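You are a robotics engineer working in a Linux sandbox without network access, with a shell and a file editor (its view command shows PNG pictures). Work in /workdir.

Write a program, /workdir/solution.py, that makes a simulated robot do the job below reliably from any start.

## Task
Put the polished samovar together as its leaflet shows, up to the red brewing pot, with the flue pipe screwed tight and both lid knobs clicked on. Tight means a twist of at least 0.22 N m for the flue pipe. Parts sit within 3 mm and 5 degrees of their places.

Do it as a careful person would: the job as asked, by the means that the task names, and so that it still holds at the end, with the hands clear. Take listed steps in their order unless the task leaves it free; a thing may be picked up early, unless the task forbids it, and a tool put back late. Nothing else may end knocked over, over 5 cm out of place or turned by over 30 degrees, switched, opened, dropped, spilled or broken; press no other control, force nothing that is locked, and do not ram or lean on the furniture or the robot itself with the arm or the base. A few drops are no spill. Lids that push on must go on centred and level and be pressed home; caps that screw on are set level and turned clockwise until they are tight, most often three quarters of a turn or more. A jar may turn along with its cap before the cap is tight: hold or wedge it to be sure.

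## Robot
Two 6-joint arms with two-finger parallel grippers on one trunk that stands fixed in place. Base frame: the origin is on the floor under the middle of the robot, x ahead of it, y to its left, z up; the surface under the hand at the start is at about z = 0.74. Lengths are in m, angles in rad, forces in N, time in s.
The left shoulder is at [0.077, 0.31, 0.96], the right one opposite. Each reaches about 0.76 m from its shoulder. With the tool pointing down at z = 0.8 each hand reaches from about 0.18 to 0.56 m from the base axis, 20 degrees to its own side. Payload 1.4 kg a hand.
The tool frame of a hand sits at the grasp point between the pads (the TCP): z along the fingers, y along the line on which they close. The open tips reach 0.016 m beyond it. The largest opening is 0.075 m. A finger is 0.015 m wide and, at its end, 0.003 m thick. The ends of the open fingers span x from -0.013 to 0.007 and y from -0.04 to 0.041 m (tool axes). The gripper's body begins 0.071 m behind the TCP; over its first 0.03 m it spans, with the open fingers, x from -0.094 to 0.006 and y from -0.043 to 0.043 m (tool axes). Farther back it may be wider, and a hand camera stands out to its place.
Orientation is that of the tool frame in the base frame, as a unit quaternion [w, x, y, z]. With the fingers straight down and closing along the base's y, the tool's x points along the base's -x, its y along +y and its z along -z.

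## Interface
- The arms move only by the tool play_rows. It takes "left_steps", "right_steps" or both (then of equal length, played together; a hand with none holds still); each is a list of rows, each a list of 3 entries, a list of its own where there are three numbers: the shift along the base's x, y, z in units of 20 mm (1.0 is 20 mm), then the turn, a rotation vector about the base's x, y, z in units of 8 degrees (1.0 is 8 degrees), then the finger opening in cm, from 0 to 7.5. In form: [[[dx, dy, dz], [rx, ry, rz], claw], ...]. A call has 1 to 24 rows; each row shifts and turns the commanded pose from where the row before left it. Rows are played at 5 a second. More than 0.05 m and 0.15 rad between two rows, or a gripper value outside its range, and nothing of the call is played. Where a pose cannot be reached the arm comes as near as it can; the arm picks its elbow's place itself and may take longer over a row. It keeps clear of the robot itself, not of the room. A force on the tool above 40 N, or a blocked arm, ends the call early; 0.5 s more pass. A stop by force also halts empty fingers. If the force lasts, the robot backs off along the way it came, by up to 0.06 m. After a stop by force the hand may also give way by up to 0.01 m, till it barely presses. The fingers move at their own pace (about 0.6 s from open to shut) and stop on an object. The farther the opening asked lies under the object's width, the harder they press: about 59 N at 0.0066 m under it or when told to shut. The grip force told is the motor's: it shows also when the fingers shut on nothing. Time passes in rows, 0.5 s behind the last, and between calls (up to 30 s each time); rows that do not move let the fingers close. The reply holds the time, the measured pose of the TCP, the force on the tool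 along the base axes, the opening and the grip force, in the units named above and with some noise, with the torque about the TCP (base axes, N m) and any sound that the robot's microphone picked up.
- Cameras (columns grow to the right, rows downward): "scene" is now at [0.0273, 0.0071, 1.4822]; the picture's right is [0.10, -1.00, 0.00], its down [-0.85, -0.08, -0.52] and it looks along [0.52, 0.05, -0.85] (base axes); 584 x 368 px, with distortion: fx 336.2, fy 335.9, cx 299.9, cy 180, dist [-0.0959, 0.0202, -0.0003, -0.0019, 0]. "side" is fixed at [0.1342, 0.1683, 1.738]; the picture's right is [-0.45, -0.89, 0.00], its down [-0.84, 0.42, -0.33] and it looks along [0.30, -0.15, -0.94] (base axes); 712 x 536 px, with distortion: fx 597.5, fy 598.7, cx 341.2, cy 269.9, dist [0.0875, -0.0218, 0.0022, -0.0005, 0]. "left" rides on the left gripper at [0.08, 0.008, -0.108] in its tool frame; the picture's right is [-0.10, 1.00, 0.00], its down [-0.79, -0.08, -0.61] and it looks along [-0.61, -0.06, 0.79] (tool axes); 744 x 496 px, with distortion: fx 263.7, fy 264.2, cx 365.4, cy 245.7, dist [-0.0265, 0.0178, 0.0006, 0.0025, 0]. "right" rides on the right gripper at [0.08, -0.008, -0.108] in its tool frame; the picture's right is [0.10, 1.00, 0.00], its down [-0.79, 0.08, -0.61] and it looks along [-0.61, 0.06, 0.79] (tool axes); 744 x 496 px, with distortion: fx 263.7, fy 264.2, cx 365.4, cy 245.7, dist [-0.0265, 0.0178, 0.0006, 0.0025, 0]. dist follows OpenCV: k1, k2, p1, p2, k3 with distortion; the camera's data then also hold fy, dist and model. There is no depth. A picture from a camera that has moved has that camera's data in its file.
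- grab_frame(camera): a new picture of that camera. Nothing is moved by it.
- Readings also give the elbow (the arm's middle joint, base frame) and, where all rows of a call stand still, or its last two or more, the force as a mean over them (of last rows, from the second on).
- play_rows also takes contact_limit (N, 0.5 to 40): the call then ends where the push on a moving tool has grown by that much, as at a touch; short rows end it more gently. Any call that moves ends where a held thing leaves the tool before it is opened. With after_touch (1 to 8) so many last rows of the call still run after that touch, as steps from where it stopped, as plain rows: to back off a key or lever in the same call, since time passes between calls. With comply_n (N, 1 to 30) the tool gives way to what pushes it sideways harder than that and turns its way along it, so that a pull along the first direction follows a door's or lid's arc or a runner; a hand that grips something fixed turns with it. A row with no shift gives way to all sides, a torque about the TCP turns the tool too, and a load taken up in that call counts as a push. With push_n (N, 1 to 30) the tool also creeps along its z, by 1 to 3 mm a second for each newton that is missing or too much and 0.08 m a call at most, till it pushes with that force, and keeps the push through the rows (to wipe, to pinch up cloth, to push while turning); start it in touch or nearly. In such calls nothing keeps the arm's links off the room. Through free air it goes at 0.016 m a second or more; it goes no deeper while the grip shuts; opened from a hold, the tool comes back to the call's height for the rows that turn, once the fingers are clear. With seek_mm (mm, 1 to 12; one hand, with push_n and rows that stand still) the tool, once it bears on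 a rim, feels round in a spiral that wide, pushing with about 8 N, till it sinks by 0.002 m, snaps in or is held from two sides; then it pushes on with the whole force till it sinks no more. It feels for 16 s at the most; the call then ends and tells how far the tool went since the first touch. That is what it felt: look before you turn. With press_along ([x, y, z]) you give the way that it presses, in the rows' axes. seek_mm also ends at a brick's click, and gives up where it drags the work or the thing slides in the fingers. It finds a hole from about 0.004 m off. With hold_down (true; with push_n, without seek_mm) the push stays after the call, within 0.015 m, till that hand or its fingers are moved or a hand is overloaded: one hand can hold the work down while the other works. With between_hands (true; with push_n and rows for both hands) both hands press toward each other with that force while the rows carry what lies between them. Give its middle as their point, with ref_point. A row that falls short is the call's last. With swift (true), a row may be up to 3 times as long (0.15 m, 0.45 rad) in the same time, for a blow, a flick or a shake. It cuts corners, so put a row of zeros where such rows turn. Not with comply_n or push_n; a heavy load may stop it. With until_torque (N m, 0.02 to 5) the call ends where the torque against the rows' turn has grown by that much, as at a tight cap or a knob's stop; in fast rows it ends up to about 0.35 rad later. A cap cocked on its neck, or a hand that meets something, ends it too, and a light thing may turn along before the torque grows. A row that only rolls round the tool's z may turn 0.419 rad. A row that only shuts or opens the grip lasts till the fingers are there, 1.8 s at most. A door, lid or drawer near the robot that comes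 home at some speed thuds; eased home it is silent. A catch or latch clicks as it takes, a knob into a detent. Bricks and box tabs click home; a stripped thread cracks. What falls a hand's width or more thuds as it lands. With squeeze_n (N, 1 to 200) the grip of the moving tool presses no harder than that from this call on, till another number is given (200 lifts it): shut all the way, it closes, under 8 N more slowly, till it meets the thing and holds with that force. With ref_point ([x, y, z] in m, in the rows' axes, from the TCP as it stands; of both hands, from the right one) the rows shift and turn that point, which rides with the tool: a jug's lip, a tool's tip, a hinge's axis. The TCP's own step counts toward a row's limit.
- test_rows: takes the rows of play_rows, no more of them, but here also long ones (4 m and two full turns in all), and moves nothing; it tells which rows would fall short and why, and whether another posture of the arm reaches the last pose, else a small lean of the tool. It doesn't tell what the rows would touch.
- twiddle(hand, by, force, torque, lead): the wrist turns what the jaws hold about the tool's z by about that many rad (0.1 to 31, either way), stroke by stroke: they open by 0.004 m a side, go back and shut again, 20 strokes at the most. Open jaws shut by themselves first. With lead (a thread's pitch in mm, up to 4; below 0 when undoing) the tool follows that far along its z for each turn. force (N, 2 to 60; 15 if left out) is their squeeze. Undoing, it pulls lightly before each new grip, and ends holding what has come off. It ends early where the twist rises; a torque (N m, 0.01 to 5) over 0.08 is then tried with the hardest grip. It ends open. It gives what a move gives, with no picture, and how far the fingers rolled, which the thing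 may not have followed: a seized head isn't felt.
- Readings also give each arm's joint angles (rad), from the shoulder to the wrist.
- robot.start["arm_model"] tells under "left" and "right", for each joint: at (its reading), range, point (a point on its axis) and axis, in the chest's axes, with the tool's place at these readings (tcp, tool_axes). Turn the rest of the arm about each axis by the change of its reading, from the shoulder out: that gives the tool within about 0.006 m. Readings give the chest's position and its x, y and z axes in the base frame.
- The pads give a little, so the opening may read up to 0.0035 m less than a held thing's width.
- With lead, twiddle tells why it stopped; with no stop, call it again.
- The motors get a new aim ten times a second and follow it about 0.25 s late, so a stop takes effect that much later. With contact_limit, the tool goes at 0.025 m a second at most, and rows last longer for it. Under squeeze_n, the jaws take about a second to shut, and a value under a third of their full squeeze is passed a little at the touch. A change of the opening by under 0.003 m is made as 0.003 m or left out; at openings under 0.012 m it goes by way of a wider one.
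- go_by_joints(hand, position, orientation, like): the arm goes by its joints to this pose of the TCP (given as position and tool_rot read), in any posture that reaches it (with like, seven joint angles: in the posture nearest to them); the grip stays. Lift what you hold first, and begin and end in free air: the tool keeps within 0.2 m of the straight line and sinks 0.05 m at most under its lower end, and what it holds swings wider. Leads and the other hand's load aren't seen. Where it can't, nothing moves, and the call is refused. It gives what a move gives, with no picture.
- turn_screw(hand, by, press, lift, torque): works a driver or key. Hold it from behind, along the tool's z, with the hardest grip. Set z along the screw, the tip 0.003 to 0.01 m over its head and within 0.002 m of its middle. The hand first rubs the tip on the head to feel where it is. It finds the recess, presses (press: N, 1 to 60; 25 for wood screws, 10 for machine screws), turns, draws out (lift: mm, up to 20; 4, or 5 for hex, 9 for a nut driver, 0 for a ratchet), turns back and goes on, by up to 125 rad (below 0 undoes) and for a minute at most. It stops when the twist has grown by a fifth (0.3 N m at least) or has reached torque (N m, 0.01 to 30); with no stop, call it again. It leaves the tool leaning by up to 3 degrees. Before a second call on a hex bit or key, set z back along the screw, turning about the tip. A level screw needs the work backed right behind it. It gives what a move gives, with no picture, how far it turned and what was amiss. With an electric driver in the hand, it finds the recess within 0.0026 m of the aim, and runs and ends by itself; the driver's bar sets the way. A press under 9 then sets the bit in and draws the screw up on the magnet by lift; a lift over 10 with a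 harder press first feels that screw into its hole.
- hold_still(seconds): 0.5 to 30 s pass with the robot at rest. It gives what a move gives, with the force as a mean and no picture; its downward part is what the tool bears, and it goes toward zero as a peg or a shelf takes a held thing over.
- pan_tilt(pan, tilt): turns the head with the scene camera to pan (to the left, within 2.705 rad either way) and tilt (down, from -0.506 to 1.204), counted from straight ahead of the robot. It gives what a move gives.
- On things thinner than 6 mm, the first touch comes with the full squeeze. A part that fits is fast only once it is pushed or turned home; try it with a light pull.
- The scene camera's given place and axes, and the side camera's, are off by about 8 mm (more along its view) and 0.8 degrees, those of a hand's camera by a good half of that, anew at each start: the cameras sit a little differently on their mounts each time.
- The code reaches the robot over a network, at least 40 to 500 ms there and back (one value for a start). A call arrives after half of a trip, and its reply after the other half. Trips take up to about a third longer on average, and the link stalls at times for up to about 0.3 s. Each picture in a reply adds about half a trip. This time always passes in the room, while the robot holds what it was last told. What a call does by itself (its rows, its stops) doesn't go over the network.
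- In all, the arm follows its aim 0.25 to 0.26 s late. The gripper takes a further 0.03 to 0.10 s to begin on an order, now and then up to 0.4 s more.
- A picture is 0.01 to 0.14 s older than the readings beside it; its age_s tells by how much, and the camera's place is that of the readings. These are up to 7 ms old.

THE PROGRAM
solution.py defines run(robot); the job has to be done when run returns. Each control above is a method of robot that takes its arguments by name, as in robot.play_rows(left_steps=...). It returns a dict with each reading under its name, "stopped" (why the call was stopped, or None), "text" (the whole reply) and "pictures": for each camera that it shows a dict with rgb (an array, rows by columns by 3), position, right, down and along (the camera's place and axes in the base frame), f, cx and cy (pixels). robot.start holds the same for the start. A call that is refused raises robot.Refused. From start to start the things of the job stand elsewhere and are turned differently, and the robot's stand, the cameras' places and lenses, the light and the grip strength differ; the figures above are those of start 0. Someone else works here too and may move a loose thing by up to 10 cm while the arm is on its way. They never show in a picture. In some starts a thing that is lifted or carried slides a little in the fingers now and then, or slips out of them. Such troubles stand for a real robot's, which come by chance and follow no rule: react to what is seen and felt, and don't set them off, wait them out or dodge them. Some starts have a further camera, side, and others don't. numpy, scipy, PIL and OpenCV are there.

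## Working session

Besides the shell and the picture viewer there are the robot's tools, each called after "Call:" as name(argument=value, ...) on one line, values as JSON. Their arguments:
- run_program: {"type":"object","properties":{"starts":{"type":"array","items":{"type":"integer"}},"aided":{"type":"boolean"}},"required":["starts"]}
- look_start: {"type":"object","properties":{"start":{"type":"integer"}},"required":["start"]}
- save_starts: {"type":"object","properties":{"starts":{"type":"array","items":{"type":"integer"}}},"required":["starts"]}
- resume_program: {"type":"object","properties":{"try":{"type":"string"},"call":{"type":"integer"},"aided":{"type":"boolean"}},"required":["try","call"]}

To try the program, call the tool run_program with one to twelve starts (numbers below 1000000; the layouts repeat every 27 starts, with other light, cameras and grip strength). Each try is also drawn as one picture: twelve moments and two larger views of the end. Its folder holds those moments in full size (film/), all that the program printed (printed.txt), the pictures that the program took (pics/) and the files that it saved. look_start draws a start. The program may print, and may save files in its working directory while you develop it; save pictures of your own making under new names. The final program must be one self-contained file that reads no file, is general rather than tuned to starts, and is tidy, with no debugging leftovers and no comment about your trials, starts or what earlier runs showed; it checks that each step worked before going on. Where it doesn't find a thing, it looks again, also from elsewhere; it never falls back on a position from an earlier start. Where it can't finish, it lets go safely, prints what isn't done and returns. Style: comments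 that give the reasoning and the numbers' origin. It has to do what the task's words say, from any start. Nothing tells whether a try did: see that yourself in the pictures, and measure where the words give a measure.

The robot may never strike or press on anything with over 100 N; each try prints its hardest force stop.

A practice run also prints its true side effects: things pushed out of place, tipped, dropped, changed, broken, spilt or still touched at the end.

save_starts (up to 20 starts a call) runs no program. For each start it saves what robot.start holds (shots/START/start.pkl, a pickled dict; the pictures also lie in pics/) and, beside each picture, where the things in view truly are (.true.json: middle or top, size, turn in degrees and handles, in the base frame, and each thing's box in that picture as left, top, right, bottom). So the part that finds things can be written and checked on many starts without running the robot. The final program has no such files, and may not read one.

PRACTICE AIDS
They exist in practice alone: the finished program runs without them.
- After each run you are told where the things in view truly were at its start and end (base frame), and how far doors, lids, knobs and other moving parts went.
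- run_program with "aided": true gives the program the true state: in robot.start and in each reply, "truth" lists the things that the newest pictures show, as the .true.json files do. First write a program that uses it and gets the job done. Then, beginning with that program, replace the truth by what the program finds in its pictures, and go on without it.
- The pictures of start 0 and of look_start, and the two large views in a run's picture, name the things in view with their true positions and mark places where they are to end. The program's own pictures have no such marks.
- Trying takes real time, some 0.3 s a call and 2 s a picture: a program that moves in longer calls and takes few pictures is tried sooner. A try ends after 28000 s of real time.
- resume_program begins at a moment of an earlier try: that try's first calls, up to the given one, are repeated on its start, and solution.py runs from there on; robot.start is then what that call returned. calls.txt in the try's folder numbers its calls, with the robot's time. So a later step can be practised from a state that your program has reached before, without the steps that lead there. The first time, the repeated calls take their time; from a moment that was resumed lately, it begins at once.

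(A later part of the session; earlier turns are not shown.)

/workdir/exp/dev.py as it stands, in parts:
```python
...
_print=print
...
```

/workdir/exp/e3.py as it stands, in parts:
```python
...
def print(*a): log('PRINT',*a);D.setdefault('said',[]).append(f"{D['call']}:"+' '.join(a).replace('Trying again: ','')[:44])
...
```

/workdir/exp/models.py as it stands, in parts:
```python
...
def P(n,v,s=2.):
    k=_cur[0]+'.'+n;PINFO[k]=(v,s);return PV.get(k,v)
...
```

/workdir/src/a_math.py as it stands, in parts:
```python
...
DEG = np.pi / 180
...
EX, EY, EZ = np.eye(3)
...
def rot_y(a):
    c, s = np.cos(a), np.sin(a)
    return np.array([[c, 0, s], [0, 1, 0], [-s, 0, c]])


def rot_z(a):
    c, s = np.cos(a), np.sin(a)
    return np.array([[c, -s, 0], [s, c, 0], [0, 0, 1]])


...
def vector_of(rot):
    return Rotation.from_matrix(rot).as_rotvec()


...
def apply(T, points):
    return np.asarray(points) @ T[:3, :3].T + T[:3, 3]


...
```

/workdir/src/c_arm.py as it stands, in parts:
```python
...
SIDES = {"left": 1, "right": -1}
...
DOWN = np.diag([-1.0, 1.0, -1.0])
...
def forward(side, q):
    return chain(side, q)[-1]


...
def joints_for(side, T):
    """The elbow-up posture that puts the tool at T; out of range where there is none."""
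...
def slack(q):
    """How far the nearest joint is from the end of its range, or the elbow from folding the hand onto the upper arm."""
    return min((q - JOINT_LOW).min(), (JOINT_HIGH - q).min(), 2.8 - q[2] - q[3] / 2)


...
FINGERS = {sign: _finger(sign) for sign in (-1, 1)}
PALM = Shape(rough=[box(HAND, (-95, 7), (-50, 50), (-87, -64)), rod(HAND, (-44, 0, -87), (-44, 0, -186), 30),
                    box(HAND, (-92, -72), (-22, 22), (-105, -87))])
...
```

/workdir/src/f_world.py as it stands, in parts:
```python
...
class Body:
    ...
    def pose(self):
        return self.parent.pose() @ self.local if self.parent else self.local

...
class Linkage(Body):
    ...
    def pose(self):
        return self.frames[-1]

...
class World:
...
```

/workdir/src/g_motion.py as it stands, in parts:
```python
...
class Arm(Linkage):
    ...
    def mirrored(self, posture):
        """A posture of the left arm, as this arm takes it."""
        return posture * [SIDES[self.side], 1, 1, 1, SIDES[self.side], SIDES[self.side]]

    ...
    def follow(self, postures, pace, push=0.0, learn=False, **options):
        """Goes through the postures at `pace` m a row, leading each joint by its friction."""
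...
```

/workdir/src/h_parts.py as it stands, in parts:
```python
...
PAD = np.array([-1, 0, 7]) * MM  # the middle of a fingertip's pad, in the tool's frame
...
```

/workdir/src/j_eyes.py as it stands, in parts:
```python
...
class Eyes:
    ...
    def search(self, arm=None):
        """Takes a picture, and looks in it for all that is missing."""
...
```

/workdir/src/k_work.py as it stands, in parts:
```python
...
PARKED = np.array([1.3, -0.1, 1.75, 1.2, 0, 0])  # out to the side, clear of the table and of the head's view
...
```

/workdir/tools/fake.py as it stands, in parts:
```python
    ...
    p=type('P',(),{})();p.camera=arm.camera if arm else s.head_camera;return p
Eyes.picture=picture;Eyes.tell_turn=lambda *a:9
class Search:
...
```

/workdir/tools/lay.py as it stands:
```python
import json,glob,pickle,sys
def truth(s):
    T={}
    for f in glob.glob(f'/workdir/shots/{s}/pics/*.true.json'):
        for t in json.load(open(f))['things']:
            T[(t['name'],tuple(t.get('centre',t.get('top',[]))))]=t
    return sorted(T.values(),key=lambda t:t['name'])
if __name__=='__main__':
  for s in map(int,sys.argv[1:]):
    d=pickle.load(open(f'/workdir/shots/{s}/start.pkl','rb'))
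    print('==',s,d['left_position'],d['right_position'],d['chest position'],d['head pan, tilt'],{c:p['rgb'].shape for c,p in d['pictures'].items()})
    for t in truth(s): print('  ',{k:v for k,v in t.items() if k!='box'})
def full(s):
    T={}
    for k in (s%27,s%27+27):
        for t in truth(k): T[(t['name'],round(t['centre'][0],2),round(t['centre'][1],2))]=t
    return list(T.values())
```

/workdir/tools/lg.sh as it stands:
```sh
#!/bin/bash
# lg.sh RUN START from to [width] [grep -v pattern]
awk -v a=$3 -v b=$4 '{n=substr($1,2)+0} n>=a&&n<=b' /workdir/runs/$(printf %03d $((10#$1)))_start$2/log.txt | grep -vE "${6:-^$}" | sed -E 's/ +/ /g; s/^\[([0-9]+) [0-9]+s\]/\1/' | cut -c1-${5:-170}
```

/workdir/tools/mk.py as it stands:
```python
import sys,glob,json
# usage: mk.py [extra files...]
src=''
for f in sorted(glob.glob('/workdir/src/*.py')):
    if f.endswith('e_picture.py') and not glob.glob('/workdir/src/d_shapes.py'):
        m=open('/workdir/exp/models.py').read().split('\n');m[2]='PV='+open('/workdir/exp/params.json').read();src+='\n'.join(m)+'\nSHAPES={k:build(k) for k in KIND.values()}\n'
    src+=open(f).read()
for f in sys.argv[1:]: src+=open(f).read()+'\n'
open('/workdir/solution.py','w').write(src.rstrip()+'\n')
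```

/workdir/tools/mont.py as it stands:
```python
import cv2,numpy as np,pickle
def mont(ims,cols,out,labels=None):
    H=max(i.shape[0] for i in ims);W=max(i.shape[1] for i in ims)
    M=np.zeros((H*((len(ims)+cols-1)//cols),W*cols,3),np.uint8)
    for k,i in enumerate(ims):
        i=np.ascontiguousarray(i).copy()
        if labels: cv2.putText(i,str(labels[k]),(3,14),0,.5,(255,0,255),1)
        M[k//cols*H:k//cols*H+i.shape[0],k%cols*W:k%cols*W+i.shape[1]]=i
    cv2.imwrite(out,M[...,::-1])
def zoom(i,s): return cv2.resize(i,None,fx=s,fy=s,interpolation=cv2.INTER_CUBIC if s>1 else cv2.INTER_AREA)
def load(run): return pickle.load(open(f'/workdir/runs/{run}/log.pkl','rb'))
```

Call:
run_program(starts=[5,7,8,15,16,17], aided=true)

```text
start 5: the program ran to its end; ended at 334 s after 170 calls; force stops 0; side effects: none; picture: runs/023_start5/film.png
truly, at the start (base frame, m): samovar foot middle [0.52, 0.092, 0.776], turned 119.0 degrees; vent ring middle [0.32, 0.18, 0.752], turned -90.0 degrees; samovar urn middle [0.51, 0.322, 0.796], turned -173.0 degrees; tap key middle [0.296, -0.103, 0.767], turned 49.0 degrees; samovar handle middle [0.575, -0.14, 0.757], turned -73.0 degrees; samovar handle middle [0.593, -0.197, 0.757], turned -73.0 degrees; samovar lid middle [0.401, -0.135, 0.753], turned -85.0 degrees; samovar crown middle [0.288, 0.008, 0.754], turned 120.0 degrees; red brewing pot middle [0.318, -0.274, 0.769], turned -156.0 degrees; brewing pot lid middle [0.498, -0.288, 0.754], turned 102.0 degrees; flue pipe middle [0.355, 0.113, 0.757], turned 168.0 degrees; lid knob middle [0.258, 0.223, 0.749], turned -98.0 degrees; lid knob middle [0.462, -0.034, 0.749], turned 49.0 degrees; polishing holder middle [0.575, -0.139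, 0.753], turned -73.0 degrees
truly, at the end (base frame, m): samovar foot middle [0.52, 0.092, 0.776], turned 119.0 degrees; vent ring middle [0.282, 0.017, 0.752], turned 177.0 degrees; samovar urn middle [0.514, 0.324, 0.796], turned -174.0 degrees; tap key middle [0.298, -0.104, 0.767], turned 48.0 degrees; samovar handle middle [0.362, 0.014, 0.749], turned -60.0 degrees; samovar handle middle [0.593, -0.197, 0.757], turned -73.0 degrees; samovar lid middle [0.401, -0.135, 0.753], turned -85.0 degrees; samovar crown middle [0.355, 0.223, 0.754], turned 69.0 degrees; red brewing pot middle [0.289, -0.254, 0.769], turned -53.0 degrees; brewing pot lid middle [0.49, -0.266, 0.754], turned 103.0 degrees; flue pipe middle [0.355, 0.113, 0.757], turned 168.0 degrees; lid knob middle [0.306, 0.324, 0.749], turned -56.0 degrees; lid knob middle [0.562, 0.256, 0.749], turned 91.0 degrees; large gear middle [0.315, 0.655, 0.764], turned -90.0 degrees; gear cover middle [0.425, 0.62, 0.754], turned -90.0 degrees
knob h4 t180 d91 z19 c50; knob h16 t90 d153 z21 c71; cap h8 t0 d29 z29 c97; handle h8 t14 d34 z19 c114; crown h4 t0 d45 z29 c134; ring h4 t0 d41 z24 c151; pot h16 t0 d37 z58 c170;

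start 7: the program ran to its end; ended at 451 s after 194 calls; force stops 0; side effects: sv potlid broken; sv pot is still touched; picture: runs/023_start7/film.png
truly, at the start (base frame, m): samovar foot middle [0.498, 0.124, 0.776], turned 86.0 degrees; vent ring middle [0.583, 0.382, 0.752], turned 4.0 degrees; samovar urn middle [0.424, 0.389, 0.796], turned -9.0 degrees; tap key middle [0.296, 0.202, 0.767], turned 127.0 degrees; samovar handle middle [0.579, -0.059, 0.757], turned -92.0 degrees; samovar handle middle [0.577, -0.119, 0.757], turned -92.0 degrees; samovar lid middle [0.44, -0.015, 0.753], turned -90.0 degrees; samovar crown middle [0.321, 0.029, 0.754], turned -126.0 degrees; red brewing pot middle [0.394, -0.137, 0.769], turned 0.0 degrees; brewing pot lid middle [0.283, -0.228, 0.754], turned 140.0 degrees; flue pipe middle [0.61, 0.29, 0.757], turned 74.0 degrees; lid knob middle [0.359, 0.115, 0.749], turned 24.0 degrees; lid knob middle [0.323, -0.044, 0.749], turned -18.0 degrees; large gear middle [0.315, 0.755, 0.764], turned -90.0 degrees; gear cover middle [0.425, 0.72, 0.754], turned -90.0 degrees; paddle beater middle [0.555, 0.65, 0.809], turned -90.0 degrees
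truly, at the end (base frame, m): samovar foot middle [0.498, 0.124, 0.776], turned 86.0 degrees; vent ring middle [0.324, -0.004, 0.752], turned -145.0 degrees; samovar urn middle [0.424, 0.389, 0.796], turned -9.0 degrees; tap key middle [0.366, 0.222, 0.747], turned -73.0 degrees; samovar handle middle [0.342, 0.122, 0.749], turned -60.0 degrees; samovar handle middle [0.577, -0.119, 0.757], turned -92.0 degrees; samovar lid middle [0.44, -0.015, 0.753], turned -90.0 degrees; samovar crown middle [0.318, 0.304, 0.754], turned -126.0 degrees; red brewing pot middle [0.393, -0.136, 0.864], turned -8.0 degrees; brewing pot lid middle [0.151, 9.854, -59.986], turned -67.0 degrees; flue pipe middle [0.606, 0.291, 0.756], turned 164.0 degrees; lid knob middle [0.267, 0.131, 0.749], turned -14.0 degrees; lid knob middle [0.257, -0.125, 0.749], turned -37.0 degrees; polishing holder middle [0.579, -0.058, 0.753], turned -92.0 degrees; large gear middle [0.315, 0.755, 0.764], turned -90.0 degrees; gear cover middle [0.425, 0.72, 0.754], turned -90.0 degrees
key h8 t100 d16 z21 c31; knob h4 t90 d37 z21 c61; knob h4 t180 d69 z19 c85; handle h8 t14 d34 z19 c131; crown h4 t0 d29 z29 c154; ring h4 t0 d25 z24 c177;

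start 8: the program ran to its end; ended at 351 s after 177 calls; force stops 0; side effects: none; picture: runs/023_start8/film.png
truly, at the start (base frame, m): samovar foot middle [0.487, 0.033, 0.776], turned -98.0 degrees; vent ring middle [0.321, 0.168, 0.752], turned -15.0 degrees; samovar urn middle [0.513, 0.348, 0.796], turned 21.0 degrees; tap key middle [0.511, -0.319, 0.767], turned -130.0 degrees; samovar handle middle [0.591, -0.179, 0.757], turned -66.0 degrees; samovar handle middle [0.615, -0.234, 0.757], turned -66.0 degrees; samovar lid middle [0.44, -0.115, 0.753], turned -90.0 degrees; samovar crown middle [0.302, -0.162, 0.754], turned -135.0 degrees; red brewing pot middle [0.297, -0.299, 0.769], turned 170.0 degrees; brewing pot lid middle [0.442, -0.279, 0.754], turned 53.0 degrees; flue pipe middle [0.321, 0.307, 0.757], turned -67.0 degrees; lid knob middle [0.556, 0.192, 0.749], turned -125.0 degrees; lid knob middle [0.466, 0.158, 0.749], turned -24.0 degrees; polishing holder middle [0.591, -0.179, 0.753], turned -66.0 degrees
truly, at the end (base frame, m): samovar foot middle [0.487, 0.033, 0.776], turned -98.0 degrees; vent ring middle [0.387, 0.188, 0.752], turned 15.0 degrees; samovar urn middle [0.513, 0.348, 0.796], turned 21.0 degrees; tap key middle [0.289, -0.086, 0.767], turned -119.0 degrees; samovar handle middle [0.338, 0.051, 0.749], turned 1.0 degrees; samovar handle middle [0.614, -0.235, 0.757], turned -67.0 degrees; samovar lid middle [0.44, -0.115, 0.753], turned -90.0 degrees; samovar crown middle [0.299, -0.192, 0.754], turned -102.0 degrees; red brewing pot middle [0.471, -0.207, 0.769], turned 165.0 degrees; brewing pot lid middle [0.39, -0.268, 0.754], turned 51.0 degrees; flue pipe middle [0.321, 0.307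, 0.757], turned -67.0 degrees; lid knob middle [0.507, 0.206, 0.749], turned -109.0 degrees; lid knob middle [0.252, 0.076, 0.749], turned -101.0 degrees; large gear middle [0.315, 0.655, 0.764], turned -90.0 degrees; gear cover middle [0.425, 0.62, 0.754], turned -90.0 degrees
key h4 t0 d25 z55 c33; knob h8 t90 d46 z22 c50; knob h8 t90 d91 z21 c73; cap h8 t0 d32 z29 c96; handle h8 t15 d20 z19 c113; ring h4 t0 d35 z24 c159; pot h8 t0 d64 z58 c177;

start 15: the program ran to its end; ended at 331 s after 181 calls; force stops 0; side effects: sv knob2 on the floor; picture: runs/023_start15/film.png
truly, at the start (base frame, m): samovar foot middle [0.492, 0.221, 0.776], turned -84.0 degrees; vent ring middle [0.352, 0.363, 0.752], turned -68.0 degrees; samovar urn middle [0.534, 0.485, 0.796], turned 138.0 degrees; tap key middle [0.331, 0.225, 0.767], turned 98.0 degrees; samovar handle middle [0.6, 0.011, 0.757], turned -74.0 degrees; samovar handle middle [0.617, -0.046, 0.757], turned -74.0 degrees; samovar lid middle [0.449, 0.016, 0.753], turned 169.0 degrees; samovar crown middle [0.486, -0.184, 0.754], turned -140.0 degrees; red brewing pot middle [0.36, -0.123, 0.769], turned 5.0 degrees; brewing pot lid middle [0.599, -0.19, 0.754], turned -114.0 degrees; flue pipe middle [0.643, 0.256, 0.757], turned 113.0 degrees; lid knob middle [0.38, 0.268, 0.749], turned -16.0 degrees; lid knob middle [0.632, 0.16, 0.749], turned 31.0 degrees; polishing holder middle [0.6, 0.012, 0.753], turned -74.0 degrees
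truly, at the end (base frame, m): samovar foot middle [0.492, 0.221, 0.776], turned -84.0 degrees; vent ring middle [0.362, 0.39, 0.752], turned -38.0 degrees; samovar urn middle [0.534, 0.485, 0.796], turned 138.0 degrees; tap key middle [0.365, 0.149, 0.767], turned 120.0 degrees; samovar handle middle [0.471, 0.372, 0.749], turned -90.0 degrees; samovar handle middle [0.617, -0.046, 0.757], turned -74.0 degrees; samovar lid middle [0.449, 0.016, 0.753], turned 169.0 degrees; samovar crown middle [0.395, 0.455, 0.754], turned -110.0 degrees; red brewing pot middle [0.421, -0.157, 0.769], turned 1.0 degrees; brewing pot lid middle [0.359, 0.264, 0.754], turned -129.0 degrees; flue pipe middle [0.643, 0.256, 0.757], turned 113.0 degrees; lid knob middle [0.306, 0.269, 0.749], turned 95.0 degrees; lid knob middle [0.117, 0.546, 0.009], turned -25.0 degrees; large gear middle [0.365, 0.805, 0.764], turned -90.0 degrees
key h4 t0 d33 z55 c33; knob h8 t90 d42 z20 c49; knob h16 t90 d219 z20 c72; cap h8 t0 d42 z29 c101; handle h8 t30 d25 z20 c124; crown h4 t0 d29 z29 c143; ring h4 t0 d27 z24 c160; pot h16 t0 d27 z58 c181;

start 16: the program ran to its end; ended at 336 s after 192 calls; force stops 0; side effects: none; picture: runs/023_start16/film.png
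truly, at the start (base frame, m): samovar foot middle [0.449, 0.169, 0.776], turned 51.0 degrees; vent ring middle [0.284, 0.232, 0.752], turned -32.0 degrees; samovar urn middle [0.453, 0.482, 0.796], turned -151.0 degrees; tap key middle [0.532, -0.246, 0.767], turned 180.0 degrees; samovar handle middle [0.555, -0.069, 0.757], turned -90.0 degrees; samovar handle middle [0.555, -0.129, 0.757], turned -90.0 degrees; samovar lid middle [0.435, -0.06, 0.753], turned -90.0 degrees; samovar crown middle [0.29, 0.004, 0.754], turned 148.0 degrees; red brewing pot middle [0.329, -0.202, 0.769], turned 174.0 degrees; brewing pot lid middle [0.477, -0.192, 0.754], turned 21.0 degrees; flue pipe middle [0.602, 0.075, 0.757], turned 90.0 degrees; lid knob middle [0.304, 0.163, 0.749], turned 169.0 degrees; lid knob middle [0.582, 0.181, 0.749], turned 170.0 degrees; polishing holder middle [0.555, -0.068, 0.753], turned -90.0 degrees
truly, at the end (base frame, m): samovar foot middle [0.449, 0.169, 0.776], turned 51.0 degrees; vent ring middle [0.322, 0.238, 0.752], turned -61.0 degrees; samovar urn middle [0.453, 0.482, 0.796], turned -151.0 degrees; tap key middle [0.37, 0.319, 0.767], turned -178.0 degrees; samovar handle middle [0.487, 0.348, 0.749], turned -61.0 degrees; samovar handle middle [0.554, -0.125, 0.757], turned -90.0 degrees; samovar lid middle [0.435, -0.06, 0.753], turned -90.0 degrees; samovar crown middle [0.323, 0.076, 0.754], turned -173.0 degrees; red brewing pot middle [0.358, -0.149, 0.769], turned 177.0 degrees; brewing pot lid middle [0.297, -0.069, 0.754], turned 21.0 degrees; flue pipe middle [0.602, 0.075, 0.757], turned 90.0 degrees; lid knob middle [0.302, 0.441, 0.749], turned 156.0 degrees; lid knob middle [0.31, 0.13, 0.749], turned 97.0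 degrees; large gear middle [0.315, 0.755, 0.764], turned -90.0 degrees; gear cover middle [0.425, 0.72, 0.754], turned -90.0 degrees
key h4 t0 d26 z55 c34; knob h8 t90 d79 z20 c54; knob h16 t90 d26 z22 c76; cap h16 t0 d23 z29 c105; handle h8 t101 d35 z19 c130; crown h4 t0 d32 z29 c153; ring h16 t0 d26 z24 c174; pot h16 t0 d29 z58 c192;

start 17: the program ran to its end; ended at 364 s after 173 calls; force stops 0; side effects: none; picture: runs/023_start17/film.png
truly, at the start (base frame, m): samovar foot middle [0.481, 0.158, 0.776], turned -76.0 degrees; vent ring middle [0.238, 0.313, 0.752], turned 18.0 degrees; samovar urn middle [0.45, 0.482, 0.796], turned 75.0 degrees; tap key middle [0.61, 0.187, 0.767], turned 94.0 degrees; samovar handle middle [0.555, -0.036, 0.757], turned -104.0 degrees; samovar handle middle [0.541, -0.095, 0.757], turned -104.0 degrees; samovar lid middle [0.412, -0.005, 0.753], turned -90.0 degrees; samovar crown middle [0.266, -0.012, 0.754], turned 108.0 degrees; red brewing pot middle [0.335, -0.183, 0.769], turned -134.0 degrees; brewing pot lid middle [0.628, -0.19, 0.754], turned -79.0 degrees; flue pipe middle [0.337, 0.161, 0.757], turned -53.0 degrees; lid knob middle [0.383, 0.319, 0.749], turned -115.0 degrees; lid knob middle [0.583, 0.232, 0.749], turned 2.0 degrees; polishing holder middle [0.556, -0.036, 0.753], turned -104.0 degrees
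truly, at the end (base frame, m): samovar foot middle [0.481, 0.158, 0.776], turned -76.0 degrees; vent ring middle [0.453, -0.129, 0.752], turned 18.0 degrees; samovar urn middle [0.45, 0.482, 0.796], turned 75.0 degrees; tap key middle [0.316, 0.495, 0.747], turned 112.0 degrees; samovar handle middle [0.48, 0.291, 0.749], turned -120.0 degrees; samovar handle middle [0.54, -0.094, 0.757], turned -104.0 degrees; samovar lid middle [0.412, -0.005, 0.753], turned -90.0 degrees; samovar crown middle [0.271, -0.024, 0.754], turned 108.0 degrees; red brewing pot middle [0.311, -0.169, 0.769], turned -121.0 degrees; brewing pot lid middle [0.362, 0.231, 0.754], turned -19.0 degrees; flue pipe middle [0.337, 0.161, 0.757], turned -53.0 degrees; lid knob middle [0.352, 0.31, 0.749], turned -115.0 degrees; lid knob middle [0.126, 0.096, 0.055], turned -43.0 degrees; large gear middle [0.315, 0.755, 0.764], turned -90.0 degrees; gear cover middle [0.425, 0.72, 0.754], turned -90.0 degrees
key h16 t100 d24 z21 c30; knob h16 t0 d40 z19 c51; knob h4 t0 d222 z19 c75; cap h4 t0 d39 z29 c93; handle h4 t14 d27 z19 c112; crown h4 t0 d24 z29 c134; ring h8 t0 d32 z24 c153; pot h8 t0 d39 z58 c173;
```

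```bash
cd /workdir; grep -H SETBACK runs/023*/log.txt | cut -c1-170; bash tools/lg.sh 23 7 88 116 190 'way|VIEW'
```

```text
runs/023_start5/log.txt:[27 64s] SETBACK stopped in row 6 (left hand): the held thing left the tool; the commanded pose is now the measured one
runs/023_start7/log.txt:[107 260s] SETBACK the left arm finds no way
runs/023_start7/log.txt:[192 446s] SETBACK the right arm finds no way
runs/023_start8/log.txt:[128 266s] SETBACK stopped in row 6 (right hand): the held thing left the tool; the commanded pose is now the measured one
88 look l lid84 pot64 hold71
92 look r pot74 cap77 hold77
92 MOVE cap left cost 2.0 tilt 34 w 15 from [ 290.6 -226.8] to [313.3 336.6 740. ]
96 look l pot51 cap65
97 glide l err [ 0.6 -0.7 1.2] z 792.2 [1.1, -1.0, 2.2] L
98 look l pot45 | cap q65 d0.1,0.0 [ 290.3 -226.4 740.1] t0.0 true [ 283. -228.] [740. 769.] t0 y140.0
99 glide l err [-0. 1.1 -0.7] z 771.8 [-0.8, 1.3, 0.7] L
100 glide l err [ 0.7 -0.7 -0.4] z 772.1 [-1.5, 4.9, -0.1] L
101 glide l err [-0.1 0.1 -0.8] z 771.7 [0.8, -1.6, -0.7] L
105 opening 5.0 width 13.7 53.7
106 glide l err [ 0.3 1.9 -5.8] z 774.3 [-0.3, -0.9, -3.2] 
107 look l pot51 | cap q65 d1.0,0.4 [ 290.4 -224.6 774.7] t0.4 true [ 283. -227.] [774. 803.] t1 y140.0
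109 glide l err [-0.3 1.3 -5. ] z 829.7 [1.2, -3.9, -2.3] 
109 MOVE handle right cost 1.8 tilt 52 w 17 from [587.6 -57.9] to [376.2 119.5 748.4]
114 look r hold75 foot75 hand73 hand73
115 glide r err [0.1 0.5 2.1] z 789.5 [-0.2, -0.1, 1.2] L
116 look r hold75 hand68 | handle q78 d0.2,0.2 [587.6 -58. 757. ] t89.5 true [579. -59.] [747. 767.] t14 y-92.0
```

```bash
cd /workdir && export OMP_NUM_THREADS=1; python tools/mk.py exp/dev.py exp/e3.py; sed -i 's/^Eyes.picture=picture;/World.in_plain_view=lambda *a:False\nEyes.picture=picture;/' tools/fake.py; (timeout 560 python tools/fake.py "[3,9,18,19,20,21]" > tmp/f1.txt 2>&1 & timeout 560 python tools/fake.py "[22,23,24,25,26,13]" > tmp/f2.txt 2>&1; wait); cat tmp/f1.txt tmp/f2.txt
```

```text
3 cpu 14 sim 534 key:r0 foot:l0 ring:l1 crown:l0 urn:l0 pipe:l5 pipe:l2 pipe:l1 handle:l5 ['Giving up: too many setbacks. Not fitted: th', 'no hand can get at the handle']
9 cpu 19 sim 847 ring:l1 foot:l0 ring:l1 crown:l0 urn:l1 pipe:l6 pipe:l2 pipe:l1 handle:r4 handle:r5 key:r5 lid:r1 knob:l1 knob:l1 crown:l0 pot:r1 cap:r1 []
18 cpu 32 sim 747 lid:l1 pipe:l0 foot:l1 ring:l1 crown:r0 knob:l1 urn:l2 pipe:l3 pipe:l1 handle:r4 handle:r4 key:l2 key:l1 lid:l1 ['Giving up: too many setbacks. Not fitted: th', 'no hand can get at the lid knob']
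19 cpu 16 sim 830 ring:l1 knob:l2 foot:l0 ring:l1 urn:l0 pipe:l3 pipe:l1 handle:r4 handle:r4 key:r5 lid:r1 knob:l3 knob:l1 crown:l0 pot:r2 cap:r1 []
20 cpu 17 sim 811 crown:r0 foot:l0 ring:l1 lid:l0 urn:l0 pipe:l1 pipe:l1 handle:r4 handle:r6 key:l2 lid:l1 knob:l1 knob:l1 crown:l0 pot:r1 cap:r1 []
21 cpu 17 sim 824 ring:l1 knob:l1 foot:l1 ring:l1 urn:l0 pipe:l4 pipe:l1 handle:r4 handle:r6 key:r8 lid:r1 knob:l1 knob:l2 crown:r0 pot:r2 cap:r1 []
22 cpu 19 sim 890 cap:r0 knob:r1 foot:l0 ring:l1 lid:r0 urn:l0 pipe:l4 pipe:l1 handle:r4 handle:r4 key:r2 lid:r1 knob:l1 knob:r1 crown:l0 pot:r1 cap:r1 []
23 cpu 17 sim 801 crown:l0 foot:l0 ring:l1 lid:l0 urn:l1 pipe:l4 pipe:l2 pipe:l1 handle:r4 handle:r4 key:r4 lid:l1 knob:l2 knob:l1 crown:l0 pot:l1 ['Giving up: too many setbacks. Not fitted: th', 'no hand can get at the brewing pot lid']
24 cpu 17 sim 825 crown:l0 foot:l0 ring:l2 lid:l0 knob:l1 urn:l0 pipe:l2 pipe:l1 handle:r4 handle:r4 key:r2 lid:l1 knob:l1 knob:l1 crown:l0 pot:r2 cap:r1 []
25 cpu 19 sim 866 crown:l1 foot:l0 ring:l1 lid:l0 knob:l2 urn:l0 pipe:l2 pipe:l1 handle:r5 handle:r5 key:l4 key:l1 lid:l1 knob:l1 knob:l1 crown:l0 pot:r1 cap:l1 []
26 cpu 18 sim 968 ring:r1 cap:l0 foot:r0 ring:r1 crown:r0 urn:l1 urn:l0 pipe:l2 pipe:l1 handle:r4 handle:r4 key:l4 key:l1 lid:r1 knob:l2 knob:r2 crown:r0 pot:r1 cap:l1 []
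13 cpu 16 sim 800 knob:l1 foot:l0 ring:l1 urn:l0 pipe:l4 pipe:l2 pipe:l1 handle:r4 handle:r4 key:r5 lid:r1 knob:l1 knob:l1 crown:r1 pot:r1 cap:r1 []
```

```bash
cd /workdir && export OMP_NUM_THREADS=1; python - <<'E'
import sys;sys.path.insert(0,'tools')
from mont import *
import lay
ims=[]
for s in (3,23,18):
    im=cv2.imread(f'shots/{s}/pics/000_scene.png')[...,::-1];ims.append(cv2.resize(im[20:330,90:560],None,fx=1.1,fy=1.1))
    print(s,[(u['name'].split()[-1],[round(v*1e3) for v in u['centre'][:2]],int(u['yaw'])) for u in lay.full(s) if u['name'].split()[-1] not in('gear','cover','beater')][:16])
mont(ims,3,'tmp/a.png',['3','23','18'])
E
```

```text
3 [('lid', [685, 7], 112), ('pipe', [221, 240], -71), ('knob', [542, 321], -94), ('knob', [527, 429], 122), ('pot', [566, -116], -24), ('crown', [447, 23], -45), ('foot', [481, 178], 138), ('handle', [684, 186], -40), ('handle', [729, 147], -40), ('lid', [599, 81], -50), ('urn', [371, 367], -13), ('key', [385, 67], -4), ('ring', [337, 138], 67), ('holder', [683, 186], -40)]
23 [('lid', [723, -139], -179), ('pipe', [605, 172], -81), ('knob', [555, 280], -35), ('knob', [297, 180], 43), ('holder', [555, -118], -90), ('pot', [312, -216], -12), ('crown', [313, 107], 179), ('foot', [470, 116], -78), ('handle', [555, -119], -90), ('handle', [555, -179], -90), ('lid', [438, -36], -93), ('urn', [352, 340], -155), ('key', [601, -253], -152), ('ring', [552, 384], -116)]
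18 [('lid', [422, -194], -153), ('pipe', [361, 81], 0), ('knob', [182, -6], -118), ('knob', [435, 127], 23), ('holder', [530, -96], -91), ('pot', [251, -162], 160), ('crown', [253, -4], -129), ('foot', [271, 283], -27), ('handle', [530, -97], -91), ('handle', [529, -157], -91), ('leaflet', [707, 245], -82), ('lid', [406, -41], -87), ('urn', [471, 428], 178), ('key', [514, 1], -58), ('ring', [519, 233], -58)]
```

View /workdir/tmp/a.png

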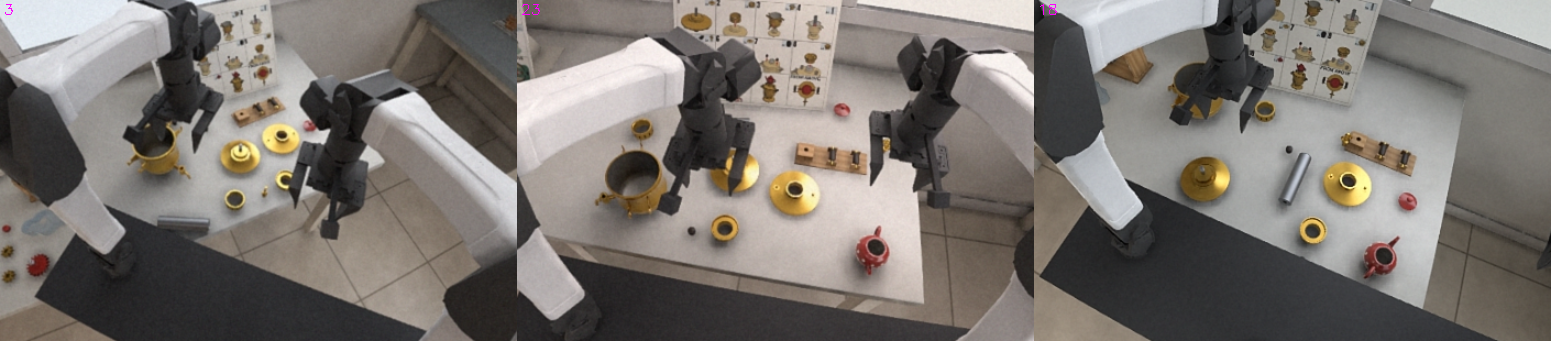

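```bash
cd /workdir && cat exp/e4.py | cut -c1-260; cat runs/020_start1/printed.txt | cut -c1-200 | head -30; export OMP_NUM_THREADS=1; python - <<'E'
import sys;sys.path.insert(0,'tools')
from mont import *
import glob
f=sorted(glob.glob('shots/18/pics/*.png'));print(f)
mont([cv2.resize(cv2.imread(x)[...,::-1],(520,360)) for x in f if 'scene' not in x],3,'tmp/a.png',[x[-9:] for x in f if 'scene' not in x])
E
```

```text
import pickle
def run(robot):
    w=World();arms=[Arm(robot,w,s) for s in SIDES];rng=np.random.default_rng(int(robot.start['left_position'][0]*1e4));out=[]
    for a in arms: a.follow([a.mirrored(PARKED)],.035)
    for a in arms:
        sp=Space(a,other_arm=False)
        a.follow([a.mirrored(np.array([-.3,.3,1.7,.9,0,0]))],.035);n=0
        while n<160:
            q=a.mirrored(rng.uniform([-1.75,-1.5,.5,-1.5,-.9,-2.05],[1.75,1.62,2.75,1.53,.9,2.05]));T=forward(a.side,q)
            if T[2,3]<.745 or T[2,3]>1.15 or T[2,2]>0 or T[0,3]<.08 or n%4 and sp.gaps(q,.075,.04).min()>.02: continue
            qs=np.linspace(a.command,q,25);Ts=[a.sent]+[forward(a.side,x) for x in qs[1:]]
            rows=[[((B-A)[:3,3]/.02).tolist(),(vector_of(B[:3,:3]@A[:3,:3].T)/(8*DEG)).tolist(),7.5] for A,B in zip(Ts,Ts[1:])]
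            try: out.append((a.side,qs,robot.test_rows(**{a.side+'_steps':rows})['text']));n+=1
            except robot.Refused as e: print(e);n+=20
        a.follow([a.mirrored(PARKED)],.035)
    pickle.dump(out,open('tests.pkl','wb'))
['shots/18/pics/000_left.png', 'shots/18/pics/000_right.png', 'shots/18/pics/000_scene.png', 'shots/18/pics/000_side.png']
```

View /workdir/tmp/a.png

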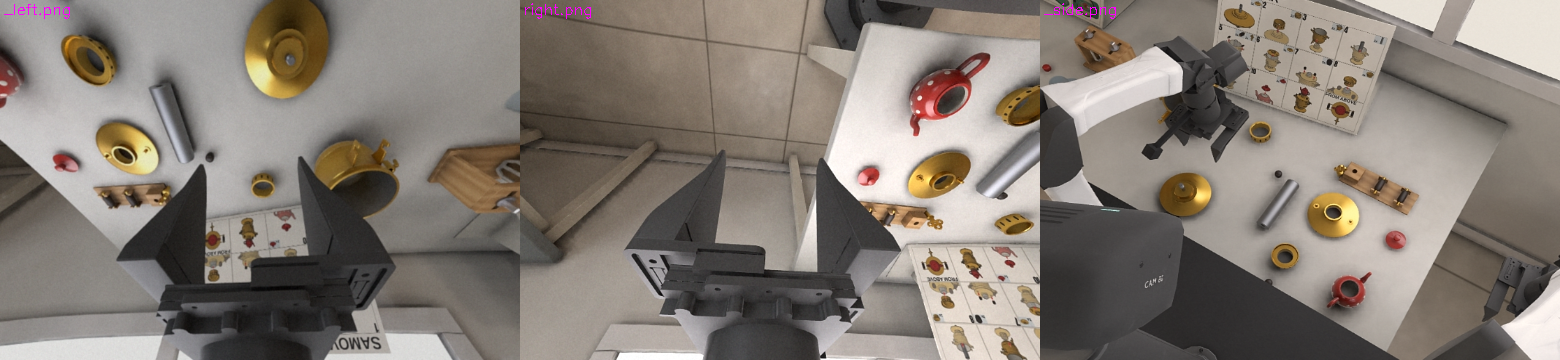

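```bash
cd /workdir && cat > exp/e6.py <<'E'
def run(robot):
    import re
    w=World();arms=[Arm(robot,w,s) for s in SIDES];a=arms[0]
    arms[1].follow([arms[1].mirrored(PARKED)],.035);a.follow([np.array([-.6,.3,1.7,.9,0,0])],.035)
    def test(Ts):
        Ts=[a.sent]+Ts;rows=[[((B-A)[:3,3]/.02).tolist(),(vector_of(B[:3,:3]@A[:3,:3].T)/(8*DEG)).tolist(),3.] for A,B in zip(Ts,Ts[1:])]
        return robot.test_rows(left_steps=rows)['text']
    first=1
    for y in (0,.15):
      for yaw,tilt in ((-180,50),(-165,47),(-150,47),(-135,47),(-120,40),(-90,20),(-45,-30),(-20,-35),(0,-35),(0,0)):
        R=rot_z(yaw*DEG)@rot_y(-tilt*DEG)@DOWN;xs=np.arange(.26,.139,-.006);Ts=[pose(R,np.array([x,y,.752])-R@PAD) for x in xs]
        q=joints_for('left',Ts[0]);pre=[forward('left',x) for x in np.linspace(a.command,q,5)[1:-1]];t=test(pre+Ts)
        m=re.search(r'rows? (\d+)',t);k=int(m[1])-4 if m else 99
        if first: _print(t[:500]);first=0
        ok=min(max(k-1,0),20);P=apply(Ts[ok],np.vstack([PALM.skin]+[s.skin+g*.015*EY for g,s in FINGERS.items()]));P=P[P[:,2]<.895]
        _print(y,yaw,tilt,'k',k,'last pad x %.0f'%(xs[ok]*1e3),'min x',P[P[:,0].argmin()]*1e3,'slack %.2f'%slack(joints_for('left',Ts[ok])))
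    R=rot_y(-55*DEG)@DOWN;xs=np.arange(.74,.781,.002);Ts=[pose(R,[x,.3,.765]) for x in xs];_print(test(Ts)[:300],[round(joints_for('left',T)[2],2) for T in Ts])
E
python tools/mk.py exp/dev.py exp/e3.py exp/e6.py
```

```text
(no output)
```

Call:
run_program(starts=[18], aided=true)

```text
start 18: the program ran to its end; ended at 7 s after 23 calls; force stops 0; side effects: none; picture: runs/024_start18/film.png
truly, at the start (base frame, m): samovar foot middle [0.271, 0.283, 0.776], turned -27.0 degrees; vent ring middle [0.519, 0.233, 0.752], turned -58.0 degrees; samovar urn middle [0.471, 0.428, 0.796], turned 178.0 degrees; tap key middle [0.514, 0.001, 0.767], turned -58.0 degrees; samovar handle middle [0.53, -0.097, 0.757], turned -91.0 degrees; samovar handle middle [0.529, -0.157, 0.757], turned -91.0 degrees; samovar lid middle [0.406, -0.041, 0.753], turned -87.0 degrees; samovar crown middle [0.253, -0.004, 0.754], turned -129.0 degrees; red brewing pot middle [0.251, -0.162, 0.769], turned 160.0 degrees; brewing pot lid middle [0.422, -0.194, 0.754], turned -153.0 degrees; flue pipe middle [0.361, 0.081, 0.757], turned 0.0 degrees; lid knob middle [0.182, -0.006, 0.749], turned -118.0 degrees; lid knob middle [0.435, 0.127, 0.749], turned 23.0 degrees; samovar leaflet middle [0.707, 0.245, 0.873], turned -82.0 degrees; polishing holder middle [0.53, -0.096, 0.753], turned -91.0 degrees
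truly, at the end (base frame, m): samovar foot middle [0.271, 0.283, 0.776], turned -27.0 degrees; vent ring middle [0.519, 0.233, 0.752], turned -58.0 degrees; samovar urn middle [0.471, 0.428, 0.796], turned 178.0 degrees; tap key middle [0.514, 0.001, 0.767], turned -58.0 degrees; samovar handle middle [0.53, -0.097, 0.757], turned -91.0 degrees; samovar handle middle [0.529, -0.157, 0.757], turned -91.0 degrees; samovar lid middle [0.406, -0.041, 0.753], turned -87.0 degrees; samovar crown middle [0.253, -0.004, 0.754], turned -129.0 degrees; red brewing pot middle [0.251, -0.162, 0.769], turned 160.0 degrees; brewing pot lid middle [0.422, -0.194, 0.754], turned -153.0 degrees; flue pipe middle [0.361, 0.081, 0.757], turned 0.0 degrees; lid knob middle [0.182, -0.006, 0.749], turned -118.0 degrees; lid knob middle [0.435, 0.127, 0.749], turned 23.0 degrees; polishing holder middle [0.53, -0.096, 0.753], turned -91.0 degrees; samovar leaflet middle [0.707, 0.245, 0.873], turned -82.0 degrees
left hand would fall short: row 4, 5, 6, 7, 8, 9, 10, 11, 12, 13, 14, 15, 16, 17, 18, 19, 20, 21, 22, 23, 24 (row 4: joint 6 at its end (1 is at the shoulder); short by 0.051 m and 0.489 rad; no clear posture reaches the last pose from here)
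0 -180 50 k 0 last pad x 260 min x [245.4  39.  861.2] slack -0.52
0 -165 47 k 0 last pad x 260 min x [230.3  32.4 860.3] slack -0.25
0 -150 47 k 9 last pad x 212 min x [174.9  23.6 860.3] slack 0.16
0 -135 47 k 8 last pad x 218 min x [175.4  28.1 871. ] slack 0.48
0 -120 40 k 6 last pad x 230 min x [174.4   3.7 868.9] slack 0.48
0 -90 20 k 7 last pad x 224 min x [174.    2.2 851.2] slack 0.52
0 -45 -30 k 12 last pad x 194 min x [173.8  -5.2 748.4] slack 0.20
0 -20 -35 k 17 last pad x 164 min x [147.6 -13.2 749.4] slack 0.34
0 0 -35 k 20 last pad x 146 min x [135.1 -18.  749.4] slack 0.63
0 0 0 k 16 last pad x 170 min x [160. -39. 821.] slack 0.49
0.15 -180 50 k -1 last pad x 260 min x [245.4 189.  861.2] slack -0.78
0.15 -165 47 k 0 last pad x 260 min x [230.3 182.4 860.3] slack -0.59
0.15 -150 47 k 0 last pad x 260 min x [222.9 173.6 860.3] slack -0.41
0.15 -135 47 k 0 last pad x 260 min x [217.4 178.1 871. ] slack -0.18
0.15 -120 40 k 6 last pad x 230 min x [174.4 153.7 868.9] slack 0.09
0.15 -90 20 k 6 last pad x 230 min x [180.  152.2 851.2] slack 0.09
0.15 -45 -30 k 12 last pad x 194 min x [173.8 144.8 748.4] slack 0.40
0.15 -20 -35 k 17 last pad x 164 min x [147.6 136.8 749.4] slack 0.33
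0.15 0 -35 k 20 last pad x 146 min x [135.1 132.  749.4] slack 0.22
0.15 0 0 k 16 last pad x 170 min x [160. 111. 821.] slack 0.06
left hand would fall short: row 17, 18, 19, 20, 21 (row 17: the arm is stretched; short by 0.004 m and 0.0 rad; no clear posture reaches the last pose from here; it does with the tool turned by [0.0, -0.524, 0.0] rad about the base axes) [np.float64(0.89), np.float64(0.87), np.float64(0.84), np.float64(0.82), np.float64(0.79), np.float64(0.76), np.float64(0.73), np.float64(0.7), np.float64(0.66), np.float64(0.62), np.float64(0.58), np.float64(0.53), np.float64(0.47), np.float64(0.39), np.float64(0.24), np.float64(0.22), np.float64(0.2), np.float64(0.19), np.float64(0.17), np.float64(0.16), np.float64(0.14)]
```

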